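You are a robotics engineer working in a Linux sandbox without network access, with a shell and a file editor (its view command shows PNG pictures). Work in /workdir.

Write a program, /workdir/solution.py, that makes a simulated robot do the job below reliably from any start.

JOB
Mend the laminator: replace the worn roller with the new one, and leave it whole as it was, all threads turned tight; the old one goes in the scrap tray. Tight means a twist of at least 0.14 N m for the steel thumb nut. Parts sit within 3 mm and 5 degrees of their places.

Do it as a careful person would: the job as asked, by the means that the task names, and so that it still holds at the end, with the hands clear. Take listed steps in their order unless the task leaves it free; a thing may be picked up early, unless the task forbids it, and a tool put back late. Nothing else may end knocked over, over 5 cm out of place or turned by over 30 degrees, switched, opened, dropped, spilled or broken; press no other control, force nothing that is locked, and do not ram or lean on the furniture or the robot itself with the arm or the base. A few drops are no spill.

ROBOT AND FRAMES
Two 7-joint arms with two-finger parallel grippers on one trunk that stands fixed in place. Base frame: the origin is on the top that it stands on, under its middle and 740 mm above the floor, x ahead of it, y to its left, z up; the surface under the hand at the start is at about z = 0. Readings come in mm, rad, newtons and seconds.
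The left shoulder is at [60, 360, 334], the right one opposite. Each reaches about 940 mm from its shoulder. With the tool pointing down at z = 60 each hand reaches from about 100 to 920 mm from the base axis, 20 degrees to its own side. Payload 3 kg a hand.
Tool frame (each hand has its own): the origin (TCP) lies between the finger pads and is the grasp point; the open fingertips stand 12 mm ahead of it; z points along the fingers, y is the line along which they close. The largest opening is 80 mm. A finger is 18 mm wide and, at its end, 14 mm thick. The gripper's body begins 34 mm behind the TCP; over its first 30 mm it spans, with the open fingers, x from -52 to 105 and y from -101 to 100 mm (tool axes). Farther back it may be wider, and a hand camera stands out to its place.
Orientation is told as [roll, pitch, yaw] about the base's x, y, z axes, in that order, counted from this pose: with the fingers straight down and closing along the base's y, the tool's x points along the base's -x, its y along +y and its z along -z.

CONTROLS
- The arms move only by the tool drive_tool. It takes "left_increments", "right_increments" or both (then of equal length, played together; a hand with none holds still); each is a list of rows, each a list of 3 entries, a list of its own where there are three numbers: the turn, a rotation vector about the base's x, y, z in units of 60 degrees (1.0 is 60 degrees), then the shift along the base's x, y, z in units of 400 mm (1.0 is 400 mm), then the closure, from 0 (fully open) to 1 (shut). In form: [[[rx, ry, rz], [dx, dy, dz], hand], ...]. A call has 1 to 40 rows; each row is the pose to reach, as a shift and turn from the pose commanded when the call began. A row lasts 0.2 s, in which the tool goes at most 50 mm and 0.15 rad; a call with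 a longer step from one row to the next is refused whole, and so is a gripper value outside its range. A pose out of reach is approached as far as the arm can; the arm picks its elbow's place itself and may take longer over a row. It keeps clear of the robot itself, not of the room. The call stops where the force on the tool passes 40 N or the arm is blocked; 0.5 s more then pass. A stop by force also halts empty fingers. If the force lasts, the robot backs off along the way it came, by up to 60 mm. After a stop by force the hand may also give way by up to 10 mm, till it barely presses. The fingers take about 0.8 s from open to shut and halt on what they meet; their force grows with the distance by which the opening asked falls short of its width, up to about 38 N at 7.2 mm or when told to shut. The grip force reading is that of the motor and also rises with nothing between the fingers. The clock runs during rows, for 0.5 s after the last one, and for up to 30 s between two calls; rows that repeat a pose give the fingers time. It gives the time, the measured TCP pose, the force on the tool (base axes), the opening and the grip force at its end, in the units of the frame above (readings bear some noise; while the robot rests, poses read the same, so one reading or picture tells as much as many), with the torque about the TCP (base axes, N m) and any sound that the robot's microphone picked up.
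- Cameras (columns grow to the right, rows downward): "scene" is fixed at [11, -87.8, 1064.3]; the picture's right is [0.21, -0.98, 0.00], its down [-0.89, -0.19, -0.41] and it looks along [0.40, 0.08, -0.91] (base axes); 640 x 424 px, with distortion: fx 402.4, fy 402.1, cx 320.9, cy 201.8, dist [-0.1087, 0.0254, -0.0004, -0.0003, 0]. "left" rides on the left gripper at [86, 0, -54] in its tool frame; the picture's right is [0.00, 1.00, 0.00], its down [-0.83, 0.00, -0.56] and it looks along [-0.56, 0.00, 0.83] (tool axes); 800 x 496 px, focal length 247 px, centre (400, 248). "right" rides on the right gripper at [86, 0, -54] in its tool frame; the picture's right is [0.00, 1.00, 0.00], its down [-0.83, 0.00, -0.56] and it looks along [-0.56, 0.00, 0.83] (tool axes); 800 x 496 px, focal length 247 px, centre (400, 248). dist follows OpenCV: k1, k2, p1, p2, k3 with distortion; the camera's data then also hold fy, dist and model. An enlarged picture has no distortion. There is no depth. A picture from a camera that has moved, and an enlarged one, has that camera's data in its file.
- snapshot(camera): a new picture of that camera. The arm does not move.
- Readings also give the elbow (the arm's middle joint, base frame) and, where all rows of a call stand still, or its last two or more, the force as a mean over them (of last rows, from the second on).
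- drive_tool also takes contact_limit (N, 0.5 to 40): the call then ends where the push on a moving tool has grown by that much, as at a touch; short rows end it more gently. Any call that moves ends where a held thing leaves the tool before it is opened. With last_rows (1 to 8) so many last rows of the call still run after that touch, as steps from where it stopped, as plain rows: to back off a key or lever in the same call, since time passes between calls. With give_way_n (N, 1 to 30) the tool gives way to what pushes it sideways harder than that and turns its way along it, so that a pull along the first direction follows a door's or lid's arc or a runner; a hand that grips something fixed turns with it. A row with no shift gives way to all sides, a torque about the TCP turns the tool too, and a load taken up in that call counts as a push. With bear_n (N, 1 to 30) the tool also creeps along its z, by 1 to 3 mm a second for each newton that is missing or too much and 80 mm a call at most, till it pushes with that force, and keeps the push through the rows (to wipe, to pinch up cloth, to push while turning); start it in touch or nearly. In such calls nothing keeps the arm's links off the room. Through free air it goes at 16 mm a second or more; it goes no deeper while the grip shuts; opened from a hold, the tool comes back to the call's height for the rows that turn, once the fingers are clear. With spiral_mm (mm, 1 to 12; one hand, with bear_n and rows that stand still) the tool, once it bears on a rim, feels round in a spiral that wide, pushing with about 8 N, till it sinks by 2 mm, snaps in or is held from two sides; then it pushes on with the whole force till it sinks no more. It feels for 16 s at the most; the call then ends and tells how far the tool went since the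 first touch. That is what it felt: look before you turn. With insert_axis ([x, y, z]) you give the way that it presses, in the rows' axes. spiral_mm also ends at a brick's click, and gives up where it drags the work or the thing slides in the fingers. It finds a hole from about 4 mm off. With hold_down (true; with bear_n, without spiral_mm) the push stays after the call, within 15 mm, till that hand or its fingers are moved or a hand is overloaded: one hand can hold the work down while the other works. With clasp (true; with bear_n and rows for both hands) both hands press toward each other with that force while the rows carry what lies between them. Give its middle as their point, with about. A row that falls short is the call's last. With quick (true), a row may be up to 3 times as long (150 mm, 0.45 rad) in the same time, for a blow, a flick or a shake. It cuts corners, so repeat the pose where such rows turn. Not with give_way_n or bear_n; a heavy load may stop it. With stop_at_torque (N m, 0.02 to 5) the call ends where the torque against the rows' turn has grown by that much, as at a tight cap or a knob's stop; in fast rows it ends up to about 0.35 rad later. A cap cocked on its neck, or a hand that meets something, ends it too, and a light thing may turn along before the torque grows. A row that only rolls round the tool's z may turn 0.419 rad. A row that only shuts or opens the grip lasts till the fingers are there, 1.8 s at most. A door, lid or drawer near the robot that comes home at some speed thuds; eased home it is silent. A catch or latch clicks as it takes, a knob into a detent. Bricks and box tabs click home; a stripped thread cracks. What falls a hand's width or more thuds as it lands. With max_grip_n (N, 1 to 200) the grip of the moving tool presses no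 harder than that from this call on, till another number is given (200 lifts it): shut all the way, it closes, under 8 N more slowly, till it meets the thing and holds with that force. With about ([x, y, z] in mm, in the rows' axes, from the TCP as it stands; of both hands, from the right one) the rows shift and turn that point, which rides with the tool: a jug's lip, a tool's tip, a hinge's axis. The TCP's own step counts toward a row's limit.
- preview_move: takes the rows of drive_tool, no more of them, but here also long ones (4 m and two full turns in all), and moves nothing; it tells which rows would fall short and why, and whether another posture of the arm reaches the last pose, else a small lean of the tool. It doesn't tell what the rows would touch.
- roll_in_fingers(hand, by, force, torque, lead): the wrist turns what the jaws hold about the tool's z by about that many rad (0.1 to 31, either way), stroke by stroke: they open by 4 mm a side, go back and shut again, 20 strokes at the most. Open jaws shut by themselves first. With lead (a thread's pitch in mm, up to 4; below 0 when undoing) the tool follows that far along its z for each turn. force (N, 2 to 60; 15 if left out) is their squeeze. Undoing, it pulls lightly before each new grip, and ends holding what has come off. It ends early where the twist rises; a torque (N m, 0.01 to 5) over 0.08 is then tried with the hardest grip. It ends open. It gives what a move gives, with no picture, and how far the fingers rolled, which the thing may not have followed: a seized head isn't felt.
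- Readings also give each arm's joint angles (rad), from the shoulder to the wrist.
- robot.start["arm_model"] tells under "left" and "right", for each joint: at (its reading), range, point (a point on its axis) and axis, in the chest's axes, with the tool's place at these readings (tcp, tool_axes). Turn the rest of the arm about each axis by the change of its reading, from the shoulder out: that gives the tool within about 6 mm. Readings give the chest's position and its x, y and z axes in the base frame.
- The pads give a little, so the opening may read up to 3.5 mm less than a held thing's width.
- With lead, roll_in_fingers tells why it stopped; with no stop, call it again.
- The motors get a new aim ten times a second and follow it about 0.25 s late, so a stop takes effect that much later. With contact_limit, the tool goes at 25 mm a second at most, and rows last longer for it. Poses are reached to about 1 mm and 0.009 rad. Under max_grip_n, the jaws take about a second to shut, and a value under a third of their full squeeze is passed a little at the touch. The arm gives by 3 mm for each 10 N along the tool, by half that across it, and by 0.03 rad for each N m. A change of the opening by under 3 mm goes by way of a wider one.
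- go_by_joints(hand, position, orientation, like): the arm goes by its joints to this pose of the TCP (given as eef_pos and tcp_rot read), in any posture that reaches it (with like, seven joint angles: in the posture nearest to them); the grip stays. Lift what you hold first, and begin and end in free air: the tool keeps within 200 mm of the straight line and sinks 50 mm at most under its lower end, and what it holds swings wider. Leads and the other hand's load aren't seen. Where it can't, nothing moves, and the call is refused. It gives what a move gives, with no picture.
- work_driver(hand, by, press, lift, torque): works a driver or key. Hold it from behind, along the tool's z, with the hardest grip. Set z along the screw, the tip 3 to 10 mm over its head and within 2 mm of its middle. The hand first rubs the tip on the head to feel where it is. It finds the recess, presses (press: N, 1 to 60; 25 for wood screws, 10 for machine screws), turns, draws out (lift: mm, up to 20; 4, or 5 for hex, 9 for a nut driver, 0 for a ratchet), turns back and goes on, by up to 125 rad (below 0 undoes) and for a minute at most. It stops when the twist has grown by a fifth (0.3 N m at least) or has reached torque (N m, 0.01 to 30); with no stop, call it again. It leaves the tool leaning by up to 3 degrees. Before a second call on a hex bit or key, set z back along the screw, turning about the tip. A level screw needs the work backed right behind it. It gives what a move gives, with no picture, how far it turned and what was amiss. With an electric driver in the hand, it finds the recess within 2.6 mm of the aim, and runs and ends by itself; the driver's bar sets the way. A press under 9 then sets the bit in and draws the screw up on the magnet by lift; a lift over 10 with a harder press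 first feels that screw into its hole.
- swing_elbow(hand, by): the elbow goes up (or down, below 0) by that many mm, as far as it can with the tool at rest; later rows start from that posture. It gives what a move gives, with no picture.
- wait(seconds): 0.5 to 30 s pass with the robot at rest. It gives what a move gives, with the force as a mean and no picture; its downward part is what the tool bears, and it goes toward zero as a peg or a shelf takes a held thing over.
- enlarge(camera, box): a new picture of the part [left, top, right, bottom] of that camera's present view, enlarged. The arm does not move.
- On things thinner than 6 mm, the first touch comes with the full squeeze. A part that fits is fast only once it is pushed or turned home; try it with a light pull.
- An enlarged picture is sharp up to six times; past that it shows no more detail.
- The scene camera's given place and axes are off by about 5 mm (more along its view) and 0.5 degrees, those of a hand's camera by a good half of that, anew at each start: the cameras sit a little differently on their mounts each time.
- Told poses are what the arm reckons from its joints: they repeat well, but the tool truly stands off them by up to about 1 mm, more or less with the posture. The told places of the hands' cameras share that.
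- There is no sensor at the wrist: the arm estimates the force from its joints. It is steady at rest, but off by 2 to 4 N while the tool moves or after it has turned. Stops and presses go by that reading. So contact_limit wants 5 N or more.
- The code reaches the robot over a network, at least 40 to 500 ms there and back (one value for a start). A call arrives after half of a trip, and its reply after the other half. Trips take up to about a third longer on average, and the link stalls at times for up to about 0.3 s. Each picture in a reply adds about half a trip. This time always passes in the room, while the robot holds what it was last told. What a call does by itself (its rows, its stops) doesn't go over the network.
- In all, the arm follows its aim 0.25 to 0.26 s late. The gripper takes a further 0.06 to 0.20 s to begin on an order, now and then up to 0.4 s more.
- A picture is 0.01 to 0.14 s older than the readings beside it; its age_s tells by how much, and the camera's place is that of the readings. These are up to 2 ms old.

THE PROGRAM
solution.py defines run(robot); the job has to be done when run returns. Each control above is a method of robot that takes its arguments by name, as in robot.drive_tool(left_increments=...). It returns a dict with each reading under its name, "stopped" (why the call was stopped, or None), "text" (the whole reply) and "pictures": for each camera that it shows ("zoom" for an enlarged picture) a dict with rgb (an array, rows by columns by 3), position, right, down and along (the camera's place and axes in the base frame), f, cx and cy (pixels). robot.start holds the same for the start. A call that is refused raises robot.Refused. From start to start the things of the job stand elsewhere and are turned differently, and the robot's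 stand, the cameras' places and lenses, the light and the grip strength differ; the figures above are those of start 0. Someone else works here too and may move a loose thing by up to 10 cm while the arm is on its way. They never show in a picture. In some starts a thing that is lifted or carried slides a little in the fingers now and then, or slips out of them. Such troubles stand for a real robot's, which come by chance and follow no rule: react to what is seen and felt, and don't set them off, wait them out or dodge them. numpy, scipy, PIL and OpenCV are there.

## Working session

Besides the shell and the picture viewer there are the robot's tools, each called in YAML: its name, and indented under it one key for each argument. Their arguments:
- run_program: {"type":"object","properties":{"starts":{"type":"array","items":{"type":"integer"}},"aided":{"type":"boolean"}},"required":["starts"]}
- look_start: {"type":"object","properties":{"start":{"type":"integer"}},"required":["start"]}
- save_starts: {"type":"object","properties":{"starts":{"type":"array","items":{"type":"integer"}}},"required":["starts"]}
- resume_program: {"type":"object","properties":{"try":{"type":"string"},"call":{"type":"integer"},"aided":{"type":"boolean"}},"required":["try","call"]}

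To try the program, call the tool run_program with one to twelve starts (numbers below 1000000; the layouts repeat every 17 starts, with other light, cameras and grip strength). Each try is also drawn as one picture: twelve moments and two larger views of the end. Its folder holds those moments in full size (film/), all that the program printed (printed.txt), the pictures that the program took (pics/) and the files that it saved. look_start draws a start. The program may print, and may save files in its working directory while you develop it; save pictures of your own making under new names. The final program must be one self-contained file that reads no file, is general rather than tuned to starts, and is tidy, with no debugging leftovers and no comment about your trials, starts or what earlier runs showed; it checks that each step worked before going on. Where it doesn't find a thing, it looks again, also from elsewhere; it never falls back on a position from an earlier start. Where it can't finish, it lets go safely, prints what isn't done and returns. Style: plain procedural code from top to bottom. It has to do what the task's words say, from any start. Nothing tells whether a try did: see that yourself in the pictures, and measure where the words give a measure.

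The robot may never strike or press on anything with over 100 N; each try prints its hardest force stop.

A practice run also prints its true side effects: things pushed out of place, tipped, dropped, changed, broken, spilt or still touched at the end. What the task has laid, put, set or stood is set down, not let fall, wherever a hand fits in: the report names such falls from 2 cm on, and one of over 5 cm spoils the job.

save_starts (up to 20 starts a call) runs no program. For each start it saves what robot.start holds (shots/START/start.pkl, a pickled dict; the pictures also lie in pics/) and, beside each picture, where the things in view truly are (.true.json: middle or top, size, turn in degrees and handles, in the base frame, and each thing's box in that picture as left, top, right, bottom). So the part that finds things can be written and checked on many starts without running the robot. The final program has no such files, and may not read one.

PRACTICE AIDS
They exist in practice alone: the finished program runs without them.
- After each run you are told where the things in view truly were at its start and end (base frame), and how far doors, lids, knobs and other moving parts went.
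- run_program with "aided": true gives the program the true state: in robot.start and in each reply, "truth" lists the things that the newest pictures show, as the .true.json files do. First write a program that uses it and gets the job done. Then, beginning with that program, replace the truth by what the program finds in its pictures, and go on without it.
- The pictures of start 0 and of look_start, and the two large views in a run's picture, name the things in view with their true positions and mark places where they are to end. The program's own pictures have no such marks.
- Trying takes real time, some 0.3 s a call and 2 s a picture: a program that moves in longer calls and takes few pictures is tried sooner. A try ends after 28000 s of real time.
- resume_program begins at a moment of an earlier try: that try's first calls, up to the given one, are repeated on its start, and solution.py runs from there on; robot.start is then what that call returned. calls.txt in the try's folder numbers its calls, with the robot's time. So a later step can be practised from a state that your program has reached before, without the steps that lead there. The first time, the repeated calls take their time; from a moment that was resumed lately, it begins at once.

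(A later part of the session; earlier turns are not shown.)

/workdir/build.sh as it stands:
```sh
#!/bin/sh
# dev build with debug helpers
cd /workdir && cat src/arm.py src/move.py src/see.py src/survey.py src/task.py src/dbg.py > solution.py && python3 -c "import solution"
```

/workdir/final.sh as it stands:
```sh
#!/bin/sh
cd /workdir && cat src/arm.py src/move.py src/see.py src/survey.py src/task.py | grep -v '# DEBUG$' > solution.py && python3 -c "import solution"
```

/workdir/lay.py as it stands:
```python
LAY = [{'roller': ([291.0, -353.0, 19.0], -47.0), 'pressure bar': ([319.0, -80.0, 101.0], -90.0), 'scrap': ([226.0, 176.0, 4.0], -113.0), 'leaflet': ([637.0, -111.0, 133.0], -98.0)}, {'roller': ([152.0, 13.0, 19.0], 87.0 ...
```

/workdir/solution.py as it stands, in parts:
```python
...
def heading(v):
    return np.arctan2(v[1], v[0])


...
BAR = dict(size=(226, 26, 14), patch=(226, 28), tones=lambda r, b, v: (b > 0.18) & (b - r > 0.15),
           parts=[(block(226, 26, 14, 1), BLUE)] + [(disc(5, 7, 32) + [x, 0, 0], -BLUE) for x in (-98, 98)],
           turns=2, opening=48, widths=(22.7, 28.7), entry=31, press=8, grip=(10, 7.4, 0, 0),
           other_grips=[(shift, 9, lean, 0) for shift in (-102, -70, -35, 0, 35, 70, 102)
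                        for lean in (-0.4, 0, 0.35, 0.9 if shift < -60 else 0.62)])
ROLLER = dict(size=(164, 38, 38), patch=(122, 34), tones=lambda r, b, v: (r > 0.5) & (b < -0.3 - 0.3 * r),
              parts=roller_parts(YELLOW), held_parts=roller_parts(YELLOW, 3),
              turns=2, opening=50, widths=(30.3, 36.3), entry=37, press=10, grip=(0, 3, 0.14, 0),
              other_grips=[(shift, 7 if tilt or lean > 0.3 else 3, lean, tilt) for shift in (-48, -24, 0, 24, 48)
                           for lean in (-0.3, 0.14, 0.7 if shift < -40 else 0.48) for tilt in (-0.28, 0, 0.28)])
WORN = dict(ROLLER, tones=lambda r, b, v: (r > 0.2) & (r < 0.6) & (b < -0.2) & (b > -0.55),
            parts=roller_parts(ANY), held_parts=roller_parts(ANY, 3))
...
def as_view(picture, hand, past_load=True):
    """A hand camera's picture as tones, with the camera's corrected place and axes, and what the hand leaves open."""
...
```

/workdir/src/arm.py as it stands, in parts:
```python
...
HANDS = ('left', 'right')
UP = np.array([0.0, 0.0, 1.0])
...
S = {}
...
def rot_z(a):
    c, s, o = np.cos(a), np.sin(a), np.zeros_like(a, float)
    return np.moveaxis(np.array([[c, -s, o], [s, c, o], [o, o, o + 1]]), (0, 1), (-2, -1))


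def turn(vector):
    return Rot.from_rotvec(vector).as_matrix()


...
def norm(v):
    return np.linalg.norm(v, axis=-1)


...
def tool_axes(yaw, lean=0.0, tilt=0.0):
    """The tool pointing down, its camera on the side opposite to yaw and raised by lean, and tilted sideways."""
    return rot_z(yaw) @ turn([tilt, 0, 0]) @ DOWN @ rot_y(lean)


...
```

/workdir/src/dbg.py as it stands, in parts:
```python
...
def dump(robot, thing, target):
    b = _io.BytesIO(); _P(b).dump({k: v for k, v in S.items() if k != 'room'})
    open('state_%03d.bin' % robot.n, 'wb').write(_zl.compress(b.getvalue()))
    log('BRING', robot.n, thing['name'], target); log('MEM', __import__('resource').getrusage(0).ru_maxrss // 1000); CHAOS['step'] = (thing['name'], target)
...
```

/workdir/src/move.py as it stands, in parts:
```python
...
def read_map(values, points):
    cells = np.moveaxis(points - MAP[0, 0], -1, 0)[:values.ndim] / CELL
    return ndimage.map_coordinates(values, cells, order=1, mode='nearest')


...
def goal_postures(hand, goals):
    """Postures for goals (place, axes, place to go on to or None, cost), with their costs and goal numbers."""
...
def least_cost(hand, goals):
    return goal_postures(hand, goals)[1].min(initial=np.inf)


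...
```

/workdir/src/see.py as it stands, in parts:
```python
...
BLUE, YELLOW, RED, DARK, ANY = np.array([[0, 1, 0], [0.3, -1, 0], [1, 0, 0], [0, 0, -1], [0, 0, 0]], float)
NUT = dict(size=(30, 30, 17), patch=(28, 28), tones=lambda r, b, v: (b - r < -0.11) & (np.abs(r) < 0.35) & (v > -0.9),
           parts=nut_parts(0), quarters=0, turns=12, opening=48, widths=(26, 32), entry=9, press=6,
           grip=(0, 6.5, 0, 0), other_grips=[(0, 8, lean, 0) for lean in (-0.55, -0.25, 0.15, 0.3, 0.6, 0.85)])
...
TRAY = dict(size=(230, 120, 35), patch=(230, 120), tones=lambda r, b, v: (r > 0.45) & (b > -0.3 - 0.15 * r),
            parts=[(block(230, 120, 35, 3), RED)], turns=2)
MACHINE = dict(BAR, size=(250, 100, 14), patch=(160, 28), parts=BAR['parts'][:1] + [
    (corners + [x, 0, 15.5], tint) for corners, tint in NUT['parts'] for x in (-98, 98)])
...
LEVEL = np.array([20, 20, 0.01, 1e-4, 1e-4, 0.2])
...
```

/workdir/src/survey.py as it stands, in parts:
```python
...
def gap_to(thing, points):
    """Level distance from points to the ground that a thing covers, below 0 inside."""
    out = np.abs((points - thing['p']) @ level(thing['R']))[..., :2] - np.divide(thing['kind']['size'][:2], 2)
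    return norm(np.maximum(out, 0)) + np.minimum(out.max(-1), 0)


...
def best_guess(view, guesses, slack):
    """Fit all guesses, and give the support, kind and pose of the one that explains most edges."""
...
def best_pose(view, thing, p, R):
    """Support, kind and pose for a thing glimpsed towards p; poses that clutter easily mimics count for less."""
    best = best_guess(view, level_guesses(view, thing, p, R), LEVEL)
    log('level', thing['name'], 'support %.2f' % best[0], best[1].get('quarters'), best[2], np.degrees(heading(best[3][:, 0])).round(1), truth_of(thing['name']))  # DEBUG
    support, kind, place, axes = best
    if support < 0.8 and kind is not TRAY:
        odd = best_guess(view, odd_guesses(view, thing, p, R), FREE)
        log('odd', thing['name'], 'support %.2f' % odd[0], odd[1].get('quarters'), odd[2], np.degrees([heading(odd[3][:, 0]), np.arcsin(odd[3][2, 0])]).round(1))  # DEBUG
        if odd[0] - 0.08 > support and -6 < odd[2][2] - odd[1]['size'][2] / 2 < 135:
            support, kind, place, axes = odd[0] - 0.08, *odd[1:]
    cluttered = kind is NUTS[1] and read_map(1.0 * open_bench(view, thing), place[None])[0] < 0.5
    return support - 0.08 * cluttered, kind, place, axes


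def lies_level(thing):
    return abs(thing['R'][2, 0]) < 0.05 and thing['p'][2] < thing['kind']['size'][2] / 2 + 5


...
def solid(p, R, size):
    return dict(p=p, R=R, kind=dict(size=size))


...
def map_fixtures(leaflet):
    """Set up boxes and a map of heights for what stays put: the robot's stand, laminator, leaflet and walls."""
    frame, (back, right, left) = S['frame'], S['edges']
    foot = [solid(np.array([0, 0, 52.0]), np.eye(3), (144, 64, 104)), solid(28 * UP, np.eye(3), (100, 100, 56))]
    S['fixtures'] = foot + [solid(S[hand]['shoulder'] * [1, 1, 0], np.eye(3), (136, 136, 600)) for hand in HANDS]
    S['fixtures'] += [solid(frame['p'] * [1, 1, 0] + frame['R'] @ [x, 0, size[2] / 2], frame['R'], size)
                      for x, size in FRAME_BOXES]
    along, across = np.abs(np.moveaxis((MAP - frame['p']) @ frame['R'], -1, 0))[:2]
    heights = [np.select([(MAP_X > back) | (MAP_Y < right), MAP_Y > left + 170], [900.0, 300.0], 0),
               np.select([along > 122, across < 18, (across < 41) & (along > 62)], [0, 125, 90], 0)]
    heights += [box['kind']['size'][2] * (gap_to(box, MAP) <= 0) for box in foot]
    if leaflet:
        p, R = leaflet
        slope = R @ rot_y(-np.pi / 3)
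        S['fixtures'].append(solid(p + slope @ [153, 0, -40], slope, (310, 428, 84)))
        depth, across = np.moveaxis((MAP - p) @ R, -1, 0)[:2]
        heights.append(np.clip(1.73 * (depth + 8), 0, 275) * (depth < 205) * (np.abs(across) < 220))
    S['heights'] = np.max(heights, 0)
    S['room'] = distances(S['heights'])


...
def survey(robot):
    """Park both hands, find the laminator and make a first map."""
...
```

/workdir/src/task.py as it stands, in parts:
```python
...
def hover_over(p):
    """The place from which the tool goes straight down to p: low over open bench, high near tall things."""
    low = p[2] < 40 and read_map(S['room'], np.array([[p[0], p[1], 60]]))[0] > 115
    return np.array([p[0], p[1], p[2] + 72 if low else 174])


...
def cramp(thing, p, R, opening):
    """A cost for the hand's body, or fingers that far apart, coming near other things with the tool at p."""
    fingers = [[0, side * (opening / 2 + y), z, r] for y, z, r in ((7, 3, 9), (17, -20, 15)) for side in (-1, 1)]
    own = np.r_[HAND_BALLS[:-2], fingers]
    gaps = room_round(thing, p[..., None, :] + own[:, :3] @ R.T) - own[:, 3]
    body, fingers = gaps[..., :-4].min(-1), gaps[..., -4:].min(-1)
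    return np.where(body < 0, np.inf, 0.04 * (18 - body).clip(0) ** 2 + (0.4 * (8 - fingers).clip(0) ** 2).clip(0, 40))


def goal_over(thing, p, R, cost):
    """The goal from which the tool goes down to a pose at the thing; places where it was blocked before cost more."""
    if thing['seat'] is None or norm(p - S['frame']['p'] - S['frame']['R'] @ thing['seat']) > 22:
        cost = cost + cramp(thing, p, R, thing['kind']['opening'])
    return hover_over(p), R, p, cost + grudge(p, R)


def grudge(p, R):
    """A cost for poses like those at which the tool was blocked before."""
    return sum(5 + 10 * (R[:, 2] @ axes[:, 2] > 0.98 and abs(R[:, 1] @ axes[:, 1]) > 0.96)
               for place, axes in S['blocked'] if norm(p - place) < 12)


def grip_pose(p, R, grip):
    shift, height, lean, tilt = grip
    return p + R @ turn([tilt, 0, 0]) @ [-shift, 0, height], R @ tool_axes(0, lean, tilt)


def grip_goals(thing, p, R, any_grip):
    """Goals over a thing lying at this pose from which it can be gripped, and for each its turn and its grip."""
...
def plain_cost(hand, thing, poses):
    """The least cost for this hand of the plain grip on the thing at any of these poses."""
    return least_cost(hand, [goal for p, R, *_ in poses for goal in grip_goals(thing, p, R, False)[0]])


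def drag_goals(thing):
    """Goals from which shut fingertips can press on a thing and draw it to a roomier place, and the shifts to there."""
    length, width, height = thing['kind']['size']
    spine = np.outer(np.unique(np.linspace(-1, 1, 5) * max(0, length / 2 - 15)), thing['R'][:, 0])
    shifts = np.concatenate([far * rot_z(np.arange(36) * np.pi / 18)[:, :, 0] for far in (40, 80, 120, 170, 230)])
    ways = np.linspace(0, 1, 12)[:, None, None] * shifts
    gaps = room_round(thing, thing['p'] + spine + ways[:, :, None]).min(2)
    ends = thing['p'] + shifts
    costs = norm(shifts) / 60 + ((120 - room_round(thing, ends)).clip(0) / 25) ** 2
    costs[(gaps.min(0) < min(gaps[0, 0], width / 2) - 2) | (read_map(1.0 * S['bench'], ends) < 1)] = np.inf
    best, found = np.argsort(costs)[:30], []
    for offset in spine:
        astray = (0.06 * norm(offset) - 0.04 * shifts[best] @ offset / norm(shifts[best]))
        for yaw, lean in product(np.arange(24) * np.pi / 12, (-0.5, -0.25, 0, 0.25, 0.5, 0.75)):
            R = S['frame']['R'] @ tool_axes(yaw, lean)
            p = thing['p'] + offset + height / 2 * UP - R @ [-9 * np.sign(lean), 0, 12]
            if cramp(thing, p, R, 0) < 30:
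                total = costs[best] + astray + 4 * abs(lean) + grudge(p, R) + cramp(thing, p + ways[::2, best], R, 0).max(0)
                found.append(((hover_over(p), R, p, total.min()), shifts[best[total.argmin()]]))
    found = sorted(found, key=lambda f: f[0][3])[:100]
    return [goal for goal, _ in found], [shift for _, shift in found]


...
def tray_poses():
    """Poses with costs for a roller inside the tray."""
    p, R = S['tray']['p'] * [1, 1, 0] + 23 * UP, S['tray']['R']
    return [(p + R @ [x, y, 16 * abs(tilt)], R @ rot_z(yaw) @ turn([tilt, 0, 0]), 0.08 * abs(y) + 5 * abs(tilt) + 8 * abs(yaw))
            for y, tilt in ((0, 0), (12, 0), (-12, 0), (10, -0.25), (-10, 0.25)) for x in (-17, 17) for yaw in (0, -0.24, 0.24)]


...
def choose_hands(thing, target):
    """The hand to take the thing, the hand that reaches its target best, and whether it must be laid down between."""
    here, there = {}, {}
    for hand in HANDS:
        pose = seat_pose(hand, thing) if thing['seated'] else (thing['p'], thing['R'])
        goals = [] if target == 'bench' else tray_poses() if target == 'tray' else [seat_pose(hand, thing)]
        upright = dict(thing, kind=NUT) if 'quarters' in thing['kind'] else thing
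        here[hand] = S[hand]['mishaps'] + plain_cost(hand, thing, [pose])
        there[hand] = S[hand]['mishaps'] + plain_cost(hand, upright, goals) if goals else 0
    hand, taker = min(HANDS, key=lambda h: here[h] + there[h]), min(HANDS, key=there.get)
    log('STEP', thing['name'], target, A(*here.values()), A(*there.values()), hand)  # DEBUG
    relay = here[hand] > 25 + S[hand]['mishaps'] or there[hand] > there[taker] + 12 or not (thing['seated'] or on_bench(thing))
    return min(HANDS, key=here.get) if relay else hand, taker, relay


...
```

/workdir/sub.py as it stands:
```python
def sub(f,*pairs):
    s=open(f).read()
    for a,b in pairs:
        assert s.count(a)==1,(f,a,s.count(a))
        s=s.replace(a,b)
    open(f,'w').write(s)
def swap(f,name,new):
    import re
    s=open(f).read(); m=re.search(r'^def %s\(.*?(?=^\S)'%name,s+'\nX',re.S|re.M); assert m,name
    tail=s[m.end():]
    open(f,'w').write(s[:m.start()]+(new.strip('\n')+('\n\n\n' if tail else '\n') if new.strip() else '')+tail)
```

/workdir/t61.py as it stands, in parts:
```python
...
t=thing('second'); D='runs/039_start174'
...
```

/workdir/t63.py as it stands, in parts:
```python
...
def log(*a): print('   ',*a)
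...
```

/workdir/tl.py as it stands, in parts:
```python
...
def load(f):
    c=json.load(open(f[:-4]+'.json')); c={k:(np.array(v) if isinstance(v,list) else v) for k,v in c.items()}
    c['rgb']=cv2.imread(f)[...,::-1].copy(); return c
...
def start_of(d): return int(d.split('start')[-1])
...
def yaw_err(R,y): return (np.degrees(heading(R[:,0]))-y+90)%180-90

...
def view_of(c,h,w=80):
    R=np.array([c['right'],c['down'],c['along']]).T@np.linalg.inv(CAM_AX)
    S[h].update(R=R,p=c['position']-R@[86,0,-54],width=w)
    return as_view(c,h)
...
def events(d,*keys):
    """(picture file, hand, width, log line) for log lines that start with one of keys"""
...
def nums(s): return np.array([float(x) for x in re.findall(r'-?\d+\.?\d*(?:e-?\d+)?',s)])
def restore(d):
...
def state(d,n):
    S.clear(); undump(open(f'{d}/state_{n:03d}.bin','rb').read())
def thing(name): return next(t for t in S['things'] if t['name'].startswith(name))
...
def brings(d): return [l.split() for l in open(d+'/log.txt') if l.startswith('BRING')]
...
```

```bash
cd /workdir; cp -r src old/src_039; python3 - <<'E'
from sub import *
sub('src/survey.py',
("""    support, kind, place, axes = best
    if support < 0.8 and kind is not TRAY:
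""","""    support, kind, place, axes = best
    if support < 0.8 and 'quarters' not in kind and thing['p'] is not None and lies_level(thing):
        glaring = dict(kind, parts=[(corners, ANY) for corners, _ in kind['parts']])
        still = best_guess(view, [(glaring, thing['p'], thing['R'])], LEVEL)
        log('glare', thing['name'], 'support %.2f' % still[0], still[2])  # DEBUG
        if still[0] - 0.08 > support:
            support, place, axes = still[0] - 0.08, *still[2:]
    if support < 0.8 and kind is not TRAY:
"""),
('''    """Support, kind and pose for a thing glimpsed towards p; poses that clutter easily mimics count for less."""
''','''    """Support, kind and pose for a thing glimpsed towards p: level there, at its last place with its colour washed
    out by glare, or leaning. Poses that clutter easily mimics count for less."""
'''))
sub('src/task.py',
("""    return np.where(body < 0, np.inf, 0.04 * (18 - body).clip(0) ** 2 + (0.4 * (8 - fingers).clip(0) ** 2).clip(0, 40))
""","""    cost = 0.04 * (18 - body).clip(0) ** 2 + 20 * (body < 0) + (0.4 * (8 - fingers).clip(0) ** 2).clip(0, 40)
    return np.where(body < -6, np.inf, cost)
"""),
("""        for yaw, lean in product(np.arange(24) * np.pi / 12, (-0.5, -0.25, 0, 0.25, 0.5, 0.75)):
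            R = S['frame']['R'] @ tool_axes(yaw, lean)
            p = thing['p'] + offset + height / 2 * UP - R @ [-9 * np.sign(lean), 0, 12]
            if cramp(thing, p, R, 0) < 30:
                total = costs[best] + astray + 4 * abs(lean) + grudge(p, R) + cramp(thing, p + ways[::2, best], R, 0).max(0)
""","""        for yaw, lean, tilt in product(np.arange(24) * np.pi / 12, (-0.5, -0.25, 0, 0.25, 0.5, 0.75), (0, -0.33, 0.33)):
            R = S['frame']['R'] @ tool_axes(yaw, lean, tilt)
            p = thing['p'] + offset + height / 2 * UP - R @ np.r_[[-9, -4] * np.sign(R[2, :2].round(2)), 12]
            if cramp(thing, p, R, 0) < 44:
                total = costs[best] + astray + 4 * abs(lean) + 12 * abs(tilt) + grudge(p, R)
                total += cramp(thing, p + ways[::2, best], R, 0).max(0)
"""),
("""    return [(p + R @ [x, y, 16 * abs(tilt)], R @ rot_z(yaw) @ turn([tilt, 0, 0]), 0.08 * abs(y) + 5 * abs(tilt) + 8 * abs(yaw))
            for y, tilt in ((0, 0), (12, 0), (-12, 0), (10, -0.25), (-10, 0.25)) for x in (-17, 17) for yaw in (0, -0.24, 0.24)]
""","""    return [(p + R @ [x, y, 22 * abs(tilt)], R @ rot_z(yaw) @ turn([tilt, 0, 0]),
             0.08 * abs(y) + 0.2 * abs(x) + 10 * abs(tilt) + 10 * abs(yaw) - 3)
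            for x, y, yaw, tilt in product((-23, -16, 16, 23), (0, -6, 6, -12, 12), (0, -0.2, 0.2, -0.38, 0.38),
                                           (0, -0.22, 0.22, -0.45, 0.45))
            if abs(y) + 77 * abs(yaw) + 15 * abs(tilt) < 33 and y * tilt >= 0]
"""),
("""        there[hand] = S[hand]['mishaps'] + plain_cost(hand, upright, goals) if goals else 0
""","""        there[hand] = S[hand]['mishaps'] + min(60, plain_cost(hand, upright, goals)) if goals else 0
"""))
E
python3 t63.py | head -3; time python3 t61.py
cat > t64.py <<'E'
from tl import *
import time
def best(t,h):
    poses=tray_poses(); goals=[];used=[]
    for p,R,c in poses:
        for k in (0,1):
            tcp,ax=grip_pose(p,R@rot_z(k*np.pi),t['kind']['grip']); goals.append(goal_over(t,tcp,ax,c)); used.append((p,R))
    q,c,n=goal_postures(h,goals)
    if not len(c): return 'inf'
    p,R=used[n[c.argmin()]]; T=S['tray']; a=Rot.from_matrix(T['R'].T@R).as_euler('xyz')
    return '%.0f@%s t%.2f y%.2f n%d'%(c.min(),((p-T['p'])@T['R'])[:2].round(),a[0],a[2],len(set(n)))
seen=set()
for d in sorted(glob.glob('runs/03[56]*'),reverse=True):
    L=start_of(d)%17
    if L in seen or not os.path.exists(d+'/log.txt'): continue
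    b=[int(x[1]) for x in brings(d) if x[2]=='worn']
    if not b: continue
    seen.add(L); state(d,b[0]); t=thing('worn'); t0=time.time()
    print(L,len(tray_poses()),[best(t,h) for h in HANDS],'%.1fs'%(time.time()-t0),end=' '); t0=time.time(); print(choose_hands(t,'tray'),'%.1fs'%(time.time()-t0))
    if L==1:
        T=S['tray']; p0=T['p'].copy(); u=(p0-S['left']['shoulder'])*[1,1,0]; u/=norm(u)
        for k in (-10,-20,-30): T['p']=p0+k*u; print('  nearer',k,[best(t,h) for h in HANDS],choose_hands(t,'tray'))
E
python3 t64.py
```

```text
['243_left', '244_right'] True [ 441.3 -405.9    7. ] 150.0 2.617012755174648e-05
['249_right'] True [ 440.8 -408.3    7. ] 150.0 1.6951339144036236e-05
['252_right'] True [ 440.8 -407.9    7. ] 150.0 1.8376901934166423e-05
(array([ 491., -150.,  113.]), (310, 428, 84)) [ 268.5  -179.71  101.  ] ([479.0, -152.0, 133.0], -76.0)
['501_right'] True 0 [313.2 -37.6  12.3] -85.0 0.3549988647037517
grips 0 [np.float64(inf), np.float64(inf)] []
drags 12 [np.float64(28.86066320910517), np.float64(22.104208874460994)] [(20.6, array([-0.16, -0.37, -0.92]), array([  0., 170.,   0.])), (31.0, array([ 0.4 , -0.39, -0.83]), array([-35.,  20.,   0.])), (43.4, array([-0.06, -0.4 , -0.92]), array([  0., 170.,   0.])), (46.4, array([-0.25, -0.31, -0.92]), array([  0., 170.,   0.]))]
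room 8.742268130610146
['527_left'] True 0 [315.4 -34.2   8.7] -85.0 0.3549950069242142
grips 0 [np.float64(inf), np.float64(inf)] []
drags 10 [np.float64(28.97545641286768), np.float64(21.95098074322801)] [(20.4, array([-0.16, -0.37, -0.92]), array([  0., 170.,   0.])), (21.6, array([-0.06, -0.4 , -0.92]), array([  0., 170.,   0.])), (31.7, array([ 0.4 , -0.39, -0.83]), array([-38.,  14.,   0.])), (47.6, array([-0.25, -0.31, -0.92]), array([  0., 230.,   0.]))]
room 11.906192267760701
5 212 ['12@[-16.  -0.] t0.00 y0.00 n313', '2@[-16.  -0.] t0.00 y0.00 n380'] 3.8s ('right', 'right', False) 3.0s
4 212 ['13@[16. 12.] t0.22 y0.00 n284', '4@[16.  0.] t0.00 y0.00 n382'] 4.0s ('left', 'right', False) 2.9s
3 212 ['12@[16. -6.] t-0.22 y0.00 n356', '3@[16. -0.] t0.00 y0.00 n424'] 6.0s ('right', 'right', False) 3.0s
2 212 ['18@[-16. -12.] t-0.22 y0.00 n141', '5@[-16.   0.] t0.00 y-0.38 n277'] 3.2s ('right', 'right', False) 2.0s
1 212 ['21@[16.  0.] t0.00 y-0.38 n18', '13@[16.  0.] t0.00 y-0.38 n74'] 3.7s ('right', 'right', False) 1.7s
  nearer -10 ['25@[23.  0.] t0.00 y-0.38 n4', '16@[23.  0.] t0.00 y-0.38 n36'] ('right', 'right', False)
  nearer -20 ['42@[23.  0.] t0.22 y-0.38 n1', '30@[23.  0.] t0.22 y-0.38 n5'] ('right', 'right', False)
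  nearer -30 ['inf', 'inf'] ('right', 'left', False)
0 212 ['11@[-16.  -0.] t0.00 y0.00 n342', '2@[-16.  -0.] t0.00 y0.00 n388'] 3.9s ('right', 'right', False) 2.9s
16 212 ['12@[-16.  -6.] t-0.22 y0.00 n359', '3@[-16.   0.] t0.00 y0.00 n418'] 4.3s ('right', 'right', False) 3.2s
15 212 ['11@[-16.  -0.] t0.00 y0.00 n334', '2@[16.  0.] t0.00 y0.00 n417'] 4.5s ('right', 'right', False) 3.6s
14 212 ['11@[16.  0.] t0.00 y0.00 n327', '3@[16.  0.] t0.00 y0.00 n400'] 4.2s ('right', 'right', False) 3.2s
13 212 ['12@[16.  0.] t0.00 y0.00 n366', '2@[16.  0.] t0.00 y0.00 n414'] 4.6s ('right', 'right', False) 3.2s
12 212 ['3@[16.  0.] t0.00 y0.00 n404', '3@[16.  0.] t0.00 y0.00 n399'] 6.6s ('left', 'right', False) 5.1s
7 212 ['12@[16. -0.] t0.00 y0.00 n250', '4@[16. -0.] t0.00 y0.00 n362'] 5.5s ('right', 'right', False) 3.0s
11 212 ['11@[16.  0.] t0.00 y0.00 n392', '2@[16.  0.] t0.00 y0.00 n424'] 5.0s ('right', 'right', False) 3.6s
10 212 ['3@[16.  0.] t0.00 y0.00 n424', '2@[16.  0.] t0.00 y0.00 n424'] 5.3s ('left', 'right', False) 4.7s
9 212 ['3@[16.  0.] t0.00 y0.00 n424', '2@[-16.  -0.] t0.00 y0.00 n424'] 5.1s ('left', 'right', False) 4.3s
8 212 ['20@[16.  0.] t0.00 y-0.38 n100', '16@[-16.  -0.] t0.00 y0.20 n144'] 4.7s ('right', 'right', False) 3.2s
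6 212 ['11@[16. -0.] t0.00 y0.00 n338', '7@[16. -0.] t0.00 y-0.38 n355'] 5.4s ('right', 'right', False) 3.2s
real	0m6.156s
user	0m6.286s
sys	0m0.148s
```

```bash
cd /workdir; python3 - <<'E'
from sub import *
sub('src/task.py',("0.2 * abs(x) + 10 * abs(tilt) + 10 * abs(yaw) - 3)","0.2 * abs(x) + 25 * abs(tilt) + 10 * abs(yaw) - 3)"))
E
cat mk.py; cat > t65.py <<'E'
from tl import *
import io,zlib,base64
d='runs/036_start140'; D='runs/039_start174'
n=[int(x[1]) for x in brings(d) if x[2]=='second'][-1]; state(d,n); keep={h:dict(S[h]) for h in HANDS}
things=S['things']; fr=S['frame']; restore(D)
for h in HANDS: S[h]['frame']['kind']=MACHINE
for t in things: print(t['name'],t['p'].round(),t['seated'],t['seat'],t['kind'].get('quarters'))
thing('second').update(p=A(314,-38,9),seated=False,kind=NUT)
S['frame']=S['left']['frame']; print([S[h]['frame']['p'] for h in HANDS],fr['p'])
class Rb: n=492
os.chdir(D); dump(Rb,thing('second'),'seat')
E
python3 t65.py; ls runs/039_start174
```

```text
# usage: mk.py run_dir call [code]: solution.py that goes on from that dumped state
import sys,base64,subprocess,io as _io,zlib as _zl
from tl import _P
from tl import *
d,n=sys.argv[1],int(sys.argv[2]); l=next(x for x in brings(d) if int(x[1])==n)
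state2(d,n)
b=_io.BytesIO(); _P(b).dump({k:v for k,v in S.items() if k!='room'}); blob=base64.b64encode(_zl.compress(b.getvalue())).decode()
subprocess.run(['./build.sh'],check=True)
code=sys.argv[3] if len(sys.argv)>3 else "bring(robot, T(%r), %r); print('Done.')"%(l[2],l[-1])
open('solution.py','a').write(f'''
def run(robot):
    robot = spy(robot); undump(_b64.b64decode({blob!r})); note(robot.wait(seconds=0.5))
    T = lambda name: next(t for t in S['things'] if t['name'].startswith(name))
    try:
'''+''.join('        '+c+'\n' for c in code.split('\n'))+'''    except Trouble as t: print('STOP', t)
''')
print('built',l)
tray [159. 121.  18.] False None None
new roller [ 268. -180.   74.] True [ -0.  -0. -26.] None
worn roller [155. 141.  23.] False [ -0.  -0. -26.] None
bar [ 269. -179.  100.] True [0. 0. 0.] None
first nut [269. -82. 118.] True [98.   0.  15.5] 0
second nut [513. 137.   8.] False [-98.    0.   15.5] 0
[array([ 269.09, -180.18,  101.  ]), array([ 268.51, -179.32,  101.  ])] [ 268.5  -179.71  101.  ]
cal.pkl
calls.txt
film
film.png
log.txt
pics
printed.txt
solution.py
state_492.bin
```

```bash
cd /workdir; echo "BRING 492 second nut seat" >> runs/039_start174/log.txt; python3 mk.py runs/039_start174 492
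cat > t66.py <<'E'
from tl import *
import tl
# regression of hover spots for bar and rollers: does the glare branch ever change a result?
hits=[]
def lg(*a):
    if a[0] in('glare','level'): hits.append(a[:3])
tl.log=lg
for d in sorted(glob.glob('runs/036*')):
    for l in open(d+'/log.txt'):
        if l.startswith('level') and 'nut' not in l and float(l.split('support ')[1][:4])<0.8: print(d[-3:],l[:90].strip())
E
python3 t66.py | head -30
```

```text
built ['BRING', '492', 'second', 'nut', 'seat']
126 level tray support 0.67 None [259.62 275.5   17.49] 102.2 |T
131 level new roller support 0.75 None [ 208.24 -546.87   19.  ] 17.2 |T
132 level new roller support 0.75 None [ 384.11 -362.52   19.  ] 160.2 |T
132 level new roller support 0.72 None [ 381.34 -355.7    19.  ] -19.9 |T
132 level new roller support 0.72 None [ 381.32 -355.72   19.  ] 160.1 |T
132 level new roller support 0.72 None [ 381.5  -355.97   19.  ] 160.1 |T
132 level new roller support 0.76 None [ 381.82 -355.94   19.  ] -20.0 |T
132 level worn roller support 0.77 None [218.2  171.06  23.  ] 89.2 |T
133 level new roller support 0.79 None [ 294.05 -499.38   19.  ] 135.0 |T
133 level worn roller support 0.79 None [187.81 161.89  23.  ] 75.1 |T
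137 level new roller support 0.78 None [153.62  14.86  19.  ] 86.4 |T
137 level worn roller support 0.79 None [252.93 301.83  23.  ] 47.3 |T
137 level bar support 0.70 None [ 502.14 -304.65    7.  ] 29.6 |T
137 level worn roller support 0.75 None [253.83 303.2   23.  ] -132.5 |T
139 level new roller support 0.77 None [ 284.39 -447.87   18.99] 161.8 |T
140 level new roller support 0.77 None [ 103.27 -187.75   19.  ] 120.4 |T
140 level bar support 0.78 None [433.58 320.73   7.  ] 0.6 |T
```

resume_program:
  try: "039_start174"
  call: 492

```text
start 174: the program ran to its end; ended at 1464 s after 39 calls; force stops 0; side effects: none; picture: runs/040_start174/film.png
truly, at the start (base frame, mm): roller middle [113.0, -184.0, 19.0], turned -59.0 degrees; pressure bar middle [269.0, -180.0, 101.0], turned -90.0 degrees; steel thumb nut middle [269.0, -82.0, 117.0], turned -90.0 degrees; steel thumb nut middle [269.0, -278.0, 117.0], turned -90.0 degrees; worn roller middle [269.0, -180.0, 75.0], turned -90.0 degrees; scrap top [159.0, 122.0, 4.0], turned -91.0 degrees; leaflet middle [479.0, -152.0, 133.0], turned -76.0 degrees
truly, at the end (base frame, mm): roller middle [269.0, -180.0, 75.0], turned 90.0 degrees; pressure bar middle [269.0, -181.0, 101.0], turned -91.0 degrees; steel thumb nut middle [269.0, -82.0, 117.0], turned 14.0 degrees; steel thumb nut middle [467.0, 84.0, 9.0], turned 110.0 degrees; worn roller middle [159.0, 139.0, 23.0], turned -91.0 degrees; scrap top [159.0, 122.0, 4.0], turned -91.0 degrees
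Trying again: the left arm found no clear way
Trying again: the left arm found no clear way
Trying again: the left arm found no clear way
Trying again: the left arm found no clear way
Trying again: the left arm found no clear way
Trying again: the left arm found no clear way
Trying again: the left arm found no clear way
Trying again: the left arm found no clear way
Trying again: the left arm found no clear way
STOP the second nut could not be brought to the seat
```

```bash
cd /workdir; cut -c1-190 runs/040_start174/log.txt | head -40; ls runs/040_start174/pics | head
```

```text
BRING 1 second nut seat
MEM 244
pic 2 left w None
pic 3 right w None
glimpse tray left score 0.83 [160.   117.33  17.51] 88.0
glimpse worn roller left score 0.91 [162.67 138.67  23.  ] 88.0
glimpse worn roller left score 0.91 [162.67 138.67  23.  ] 88.0
pic 4 zoom w None left
level worn roller support 0.89 None [160.62 139.41  23.  ] 88.9 |T 
pic 5 zoom w None right
level second nut support 0.51 1 [311.64 -60.86  15.  ] 15.6 |T 
odd second nut support 0.38 1 [315.17 -67.03  50.51] [-122.5    9.7]
glimpse second nut left score 0.47 [466.67  85.33   9.  ] 0.0
pic 6 zoom w None left
level second nut support 0.90 2 [467.78  84.15   8.5 ] -90.0 |T 
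STEP second nut seat [inf inf] [0.2  3.72] left
DRAG? second nut inf inf left
TROUBLE the left arm found no clear way 
BRING 7 second nut seat
MEM 244
pic 8 left w None
pic 9 right w None
glimpse tray left score 0.83 [160.   117.33  17.51] 88.0
glimpse worn roller left score 0.91 [162.67 138.67  23.  ] 88.0
pic 10 zoom w None left
level second nut support 0.93 2 [467.81  84.15   8.5 ] -90.0 |T 
STEP second nut seat [inf inf] [3.2  3.72] left
DRAG? second nut inf inf left
TROUBLE the left arm found no clear way 
BRING 11 second nut seat
MEM 244
pic 12 left w None
pic 13 right w None
glimpse tray left score 0.83 [160.   117.33  17.51] 88.0
glimpse worn roller left score 0.92 [162.67 138.67  23.  ] 88.0
pic 14 zoom w None left
level second nut support 0.92 2 [467.81  84.17   8.5 ] -90.0 |T 
STEP second nut seat [inf inf] [6.2  3.72] left
DRAG? second nut inf inf left
TROUBLE the left arm found no clear way 
533_left.json
533_left.png
534_right.json
534_right.png
535_zoom.json
535_zoom.png
536_zoom.json
536_zoom.png
537_zoom.json
537_zoom.png
```

View /workdir/runs/040_start174/film.png

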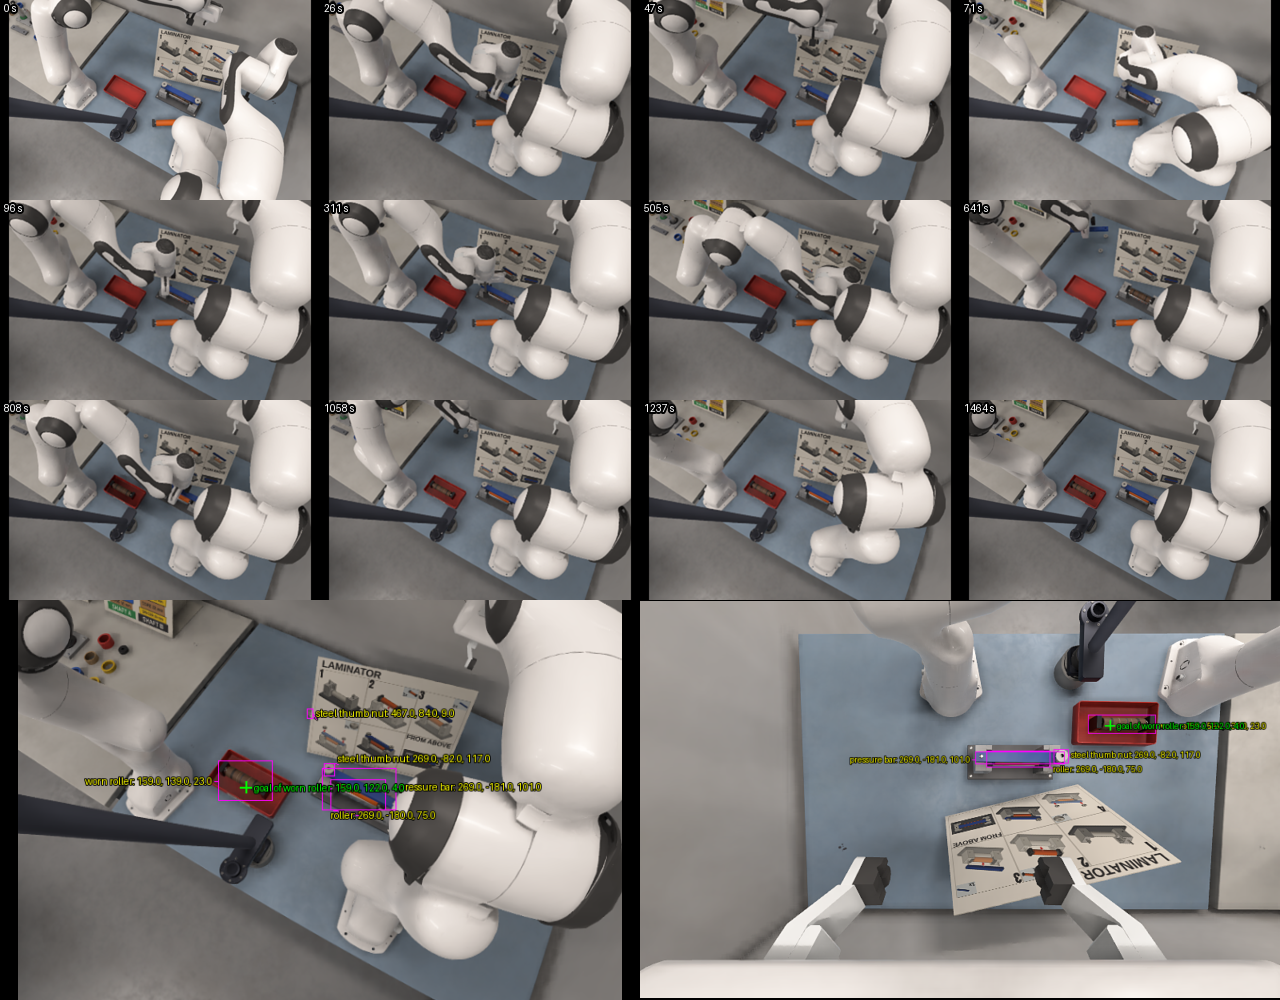

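```bash
cd /workdir; python3 - <<'E'
from sub import *
sub('src/task.py',
("""def goal_over(thing, p, R, cost):
""","""def way_in(thing, p, R, opening):
    \"\"\"The place to travel to on the way down to p: right over it, or to the side if it is a tight fit there.\"\"\"
    top = hover_over(p)
    if read_map(S['room'], top[None])[0] > 60 or cramp(thing, np.linspace(p + 30 * UP, top, 8), R, opening).max() > 20:
        return top
    places = top + 45 * rot_z(np.arange(8) * np.pi / 4)[:, :, 0]
    return places[read_map(S['room'], places).argmax()]


def goal_over(thing, p, R, cost):
"""),
("""    if thing['seat'] is None or norm(p - S['frame']['p'] - S['frame']['R'] @ thing['seat']) > 22:
        cost = cost + cramp(thing, p, R, thing['kind']['opening'])
    return hover_over(p), R, p, cost + grudge(p, R)
""","""    if thing['seat'] is not None and norm(p - S['frame']['p'] - S['frame']['R'] @ thing['seat']) < 22:
        return hover_over(p), R, p, cost + grudge(p, R)
    opening = thing['kind']['opening']
    return way_in(thing, p, R, opening), R, p, cost + grudge(p, R) + cramp(thing, p, R, opening)
"""),
("found.append(((hover_over(p), R, p, total.min())","found.append(((way_in(thing, p, R, 0), R, p, total.min())"),
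("[0] > 60 or cramp","[0] > 45 or cramp"))
sub('src/survey.py',
("""    S['fixtures'] += [solid(frame['p']""","""    S['fixtures'] += [solid(np.array(p), np.eye(3), (4000, 4000, 4000)) for p in ([back + 2000, 0, 0], [0, right - 2000, 0])]
    S['fixtures'] += [solid(frame['p']"""))
E
cat > t67.py <<'E'
from tl import *
import tl,time
state('runs/040_start174',7); t=thing('second'); S['blocked']=[]
c0,yaw=LAY[4]['leaflet']; R=rot_z(rad(yaw+90)); P=A(*c0)*[1,1,0]-96.5*R[:,0]; map_fixtures((P,R))
print('nut at depth,across',((t['p']-P)@R).round())
def ev():
    g=grip_goals(t,t['p'],t['R'],True)[0]; a=min(least_cost(h,g) for h in HANDS)
    if a<28: return '%3.0f    '%a
    g=drag_goals(t)[0]; return '%3.0f/%-3.0f'%(a,min(least_cost(h,g) for h in HANDS))
t0=time.time(); print(ev(),time.time()-t0)
t['kind']=NUT
for depth in (-40,-20,20,70,130,190,240):
    o=[]
    for across in ((0,100,180,230,260) if depth<0 else (200,230,250,280) if depth>200 else (226,235,250,280)):
        t['p']=P+R@[depth,across,8.5]; o.append('%d:%s'%(across,ev() if gap_to(S['frame'],t['p'])>10 else '-'))
    print(depth,*o)
E
time python3 t67.py
```

```text
nut at depth,across [143. 232.   9.]
inf/inf 0.5669903755187988
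-40 0:inf/43  100:- 180: 51/11  230:  4     260:  2    
-20 0:inf/55  100:inf/inf 180: 45/13  230:  5     260:  3    
20 226: 25     235: 19     250: 17     280:  2    
70 226:inf/inf 235: 50/13  250: 21     280:  4    
130 226:inf/inf 235:inf/25  250: 25     280:  4    
190 226:inf/inf 235: 23     250: 21     280:  3    
240 200: 19     230: 17     250: 16     280:  3    
real	0m15.861s
user	0m15.558s
sys	0m0.358s
```

```bash
cd /workdir; python3 - <<'E'
from sub import *
sub('src/task.py',("R, opening).max() > 20:","R, opening).max() > 40:"))
E
python3 t67.py; python3 t61.py | grep drags | cut -c1-80; python3 mk.py runs/039_start174 492
```

```text
nut at depth,across [143. 232.   9.]
 20     0.13426423072814941
-40 0:inf/43  100:- 180: 51/11  230:  4     260:  2    
-20 0:inf/55  100:inf/inf 180: 45/13  230:  5     260:  3    
20 226: 25     235: 19     250: 17     280:  2    
70 226:inf/40  235: 46/13  250: 21     280:  4    
130 226:inf/inf 235: 39/25  250: 25     280:  4    
190 226:inf/inf 235: 23     250: 18     280:  3    
240 200: 19     230: 17     250: 16     280:  3    
drags 12 [np.float64(28.86066320910517), np.float64(22.104208874460994)] [(20.6,
drags 10 [np.float64(28.97545641286768), np.float64(21.95098074322801)] [(20.4, 
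built ['BRING', '492', 'second', 'nut', 'seat']
```

resume_program:
  try: "039_start174"
  call: 492

```text
start 174: the program ran to its end; ended at 2538 s after 480 calls; force stops 0; side effects: none; picture: runs/041_start174/film.png
truly, at the start (base frame, mm): roller middle [113.0, -184.0, 19.0], turned -59.0 degrees; pressure bar middle [269.0, -180.0, 101.0], turned -90.0 degrees; steel thumb nut middle [269.0, -82.0, 117.0], turned -90.0 degrees; steel thumb nut middle [269.0, -278.0, 117.0], turned -90.0 degrees; worn roller middle [269.0, -180.0, 75.0], turned -90.0 degrees; scrap top [159.0, 122.0, 4.0], turned -91.0 degrees; leaflet middle [479.0, -152.0, 133.0], turned -76.0 degrees
truly, at the end (base frame, mm): roller middle [269.0, -180.0, 75.0], turned 90.0 degrees; pressure bar middle [269.0, -181.0, 101.0], turned -91.0 degrees; steel thumb nut middle [269.0, -82.0, 117.0], turned 14.0 degrees; steel thumb nut middle [337.0, 159.0, 9.0], turned 75.0 degrees; worn roller middle [159.0, 139.0, 23.0], turned -91.0 degrees; scrap top [159.0, 122.0, 4.0], turned -91.0 degrees
Trying again: the second nut does not go into its seat
Trying again: the second nut does not go into its seat
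Trying again: the second nut does not go into its seat
Trying again: the second nut does not go into its seat
Trying again: the second nut does not go into its seat
Trying again: the second nut does not go into its seat
Trying again: the second nut does not go into its seat
Trying again: the left hand fell short: stopped in row 8 (left hand): the held thing left the tool; the commanded pose is now the measured one
Trying again: the second nut does not go into its seat
STOP the second nut could not be brought to the seat
```

```bash
cd /workdir; grep -E "^(feel|in hand|TROUBLE|STEP|DRAG|at grip|SOUND)" runs/041_start174/log.txt | cut -c1-170 | head -40; python3 - <<'E'
from tl import *
d='runs/041_start174'
ev=events(d,'in hand'); fs=[e[0] for e in ev if load(e[0])['position'][2]>215][:2]
ims=[cv2.resize(cv2.imread(f)[100:400,200:600],(800,600)) for f in fs]
cv2.imwrite('m.png',np.hstack(ims))
E
```

```text
STEP second nut seat [18.58 24.02] [0.2  3.72] left
at grip second nut support 0.84 [467.    83.07   8.51] [-0.22 -1.11  0.01] |T 
in hand second nut support 1.00 [463.59 255.63  85.7 ] moved [-1.29  0.09  0.86] [-0.  0.  0.] |T 
STEP second nut seat [4.35 3.74] [0.2  3.72] left
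at grip second nut support 0.66 [462.17 261.49  15.01] [-0.17  0.17  0.01] |T 
in hand second nut support 1.00 [377.53 167.86  80.71] moved [ 1.31 -0.04  0.75] [-0. -0. -0.] |T 
STEP second nut seat [1.36 0.56] [0.2  3.72] left
at grip second nut support 0.99 [375.11 168.19   8.5 ] [ 0.35 -0.09  0.  ] |T 
in hand second nut support 1.00 [268.89 -83.02 167.69] moved [-0.21  0.03 -0.09] [ 0.  0. -0.] |T 
feel second nut [ 4.81 -2.65  9.59] 28.5
in hand second nut support 1.00 [274.1  -84.53 166.39] moved [ 0.19 -0.13 -0.3 ] [0. 0. 0.] |T 
feel second nut [ 5.31 -0.92  9.89] 28.5
in hand second nut support 1.00 [273.55 -83.49 166.61] moved [-0.12  0.36 -0.02] [ 0.  0. -0.] |T 
feel second nut [ 7.09 -1.08  9.81] 28.5
TROUBLE the second nut does not go into its seat 
in hand second nut support 0.98 [456.38 191.95  80.72] moved [-0.75 -0.08 -0.11] [ 0.  0. -0.] |T 
STEP second nut seat [3.64 2.71] [3.2  3.72] right
at grip second nut support 0.99 [454.6  193.39   8.5 ] [-0.53 -0.    0.  ] |T 
in hand second nut support 0.95 [268.52 -81.22 167.12] moved [-0.08  0.22  0.18] [-0.  0.  0.] |T 
feel second nut [ 1.19 -4.8   8.62] 28.5
in hand second nut support 0.96 [269.52 -88.23 165.52] moved [-1.26 -0.03  0.  ] [-0.  0. -0.] |T 
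feel second nut [ 1.49 -5.61  8.02] 28.5
in hand second nut support 0.96 [267.94 -86.44 166.4 ] moved [ 0.96  0.1  -1.48] [-0.  0.  0.] |T 
feel second nut [-0.1  -6.42  9.5 ] 28.5
TROUBLE the second nut does not go into its seat 
in hand second nut support 1.00 [336.62 160.3   80.66] moved [-0.18  0.62 -0.67] [-0. -0.  0.] |T 
STEP second nut seat [8.42 3.43] [3.2  6.72] right
at grip second nut support 0.99 [335.34 159.9    8.5 ] [-0.17 -0.15  0.  ] |T 
in hand second nut support 0.98 [269.01 -81.67 168.12] moved [ 0.13 -0.26 -0.12] [-0.  0. -0.] |T 
feel second nut [-2.94 -5.45  9.72] 28.5
in hand second nut support 1.00 [265.11 -87.35 166.06] moved [-0.85  0.29  0.05] [-0.  0. -0.] |T 
feel second nut [-1.06 -5.84  9.37] 28.5
in hand second nut support 0.97 [267.25 -87.72 165.85] moved [-1.02  0.07  0.32] [-0.  0.  0.] |T 
feel second nut [-0.39 -6.59  8.65] 28.5
TROUBLE the second nut does not go into its seat 
in hand second nut support 1.00 [334.8  160.17  80.93] moved [ 1.32  0.46 -0.48] [ 0. -0.  0.] |T 
STEP second nut seat [8.38 6.43] [3.2  9.72] left
at grip second nut support 0.99 [336.31 159.49   8.5 ] [-0.28  0.19  0.  ] |T 
in hand second nut support 0.99 [269.81 -82.93 165.81] moved [0.92 0.1  2.8 ] [-0.  0. -0.] |T 
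feel second nut [ 4.72 -2.72 10.  ] 28.5
```

View /workdir/m.png

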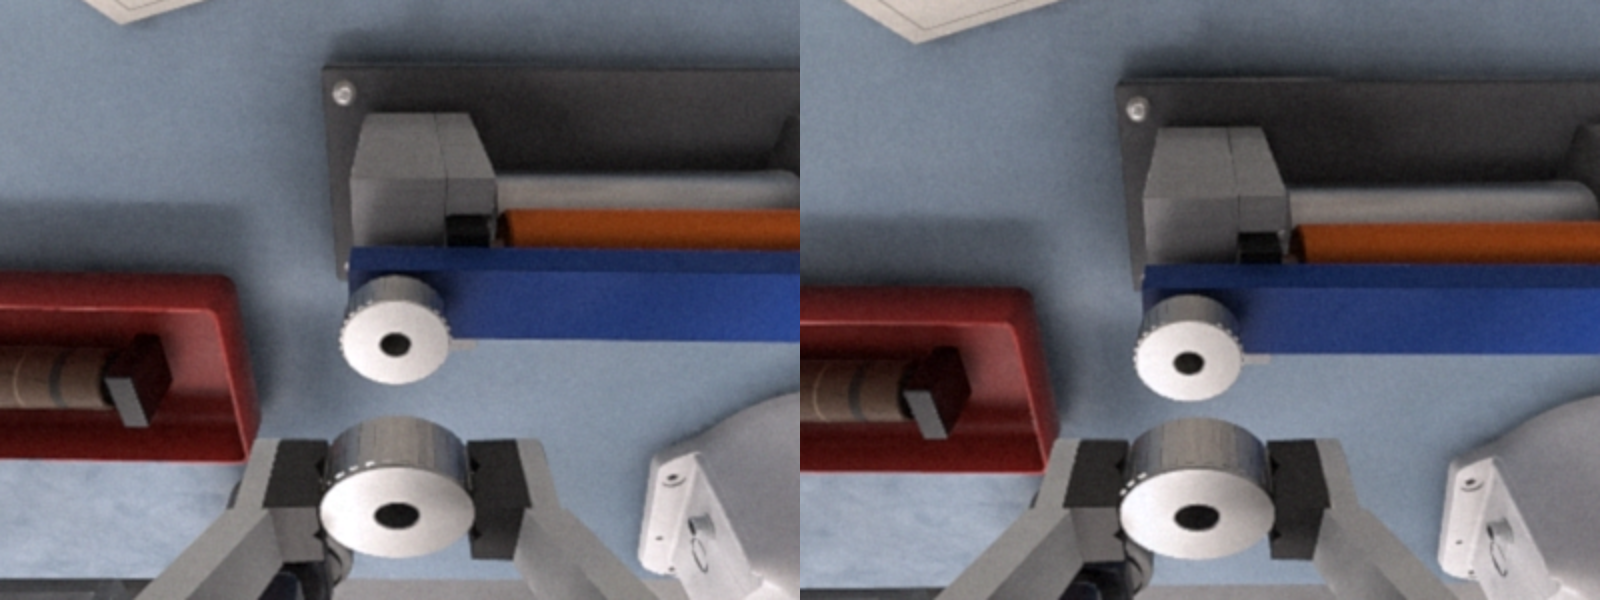

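```bash
cd /workdir; cat > t68.py <<'E'
from tl import *
for d,n in (('runs/036_start140',None),('runs/039_start174',492)):
    state(d,n or [int(x[1]) for x in brings(d) if x[2]=='second'][-1]); print(d,[round(np.degrees(heading(S[h]['frame']['R'][:,0]))) for h in HANDS])
for d in ('runs/036_start131','runs/036_start132','runs/036_start137','runs/036_start140','runs/036_start126'):
    restore(d)
    for f,h,w,l in events(d,'level new','level bar','level worn','level tray'):
        v=nums(l.split('support')[1])
        if v[0]<0.8:
            c=load(f); view_of(c,h); vw=as_view(c,h); k={'new':ROLLER,'bar':BAR,'wor':WORN,'tra':TRAY}[l.split()[1][:3]]
            r=best_guess(vw,[(dict(k,parts=[(a,ANY) for a,_ in k['parts']]),v[1:4]+[1.5,-1,0],rot_z(rad(v[4])))],LEVEL)
            print(d[-3:],l.split()[1],v[0],'%.2f'%r[0],(r[2]-v[1:4]).round(1),round(yaw_err(r[3],v[4]),1))
E
python3 t68.py; ./final.sh; python3 lint.py | grep -v shadows; cp solution.py old/final_3.py; diff old/final_2.py solution.py | grep -c '^>'
```

```text
runs/036_start140 [90, 90]
runs/039_start174 [-90, -90]
unused globals {'run'}
keys never read []
longest line 129
36
Traceback (most recent call last):
  File "/workdir/t68.py", line 9, in <module>
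    c=load(f); view_of(c,h); vw=as_view(c,h); k={'new':ROLLER,'bar':BAR,'wor':WORN,'tra':TRAY}[l.split()[1][:3]]
               ~~~~~~~^^^^^
  File "/workdir/tl.py", line 33, in view_of
    S[h].update(R=R,p=c['position']-R@[86,0,-54],width=w)
    ~^^^
KeyError: 'zoom'
```

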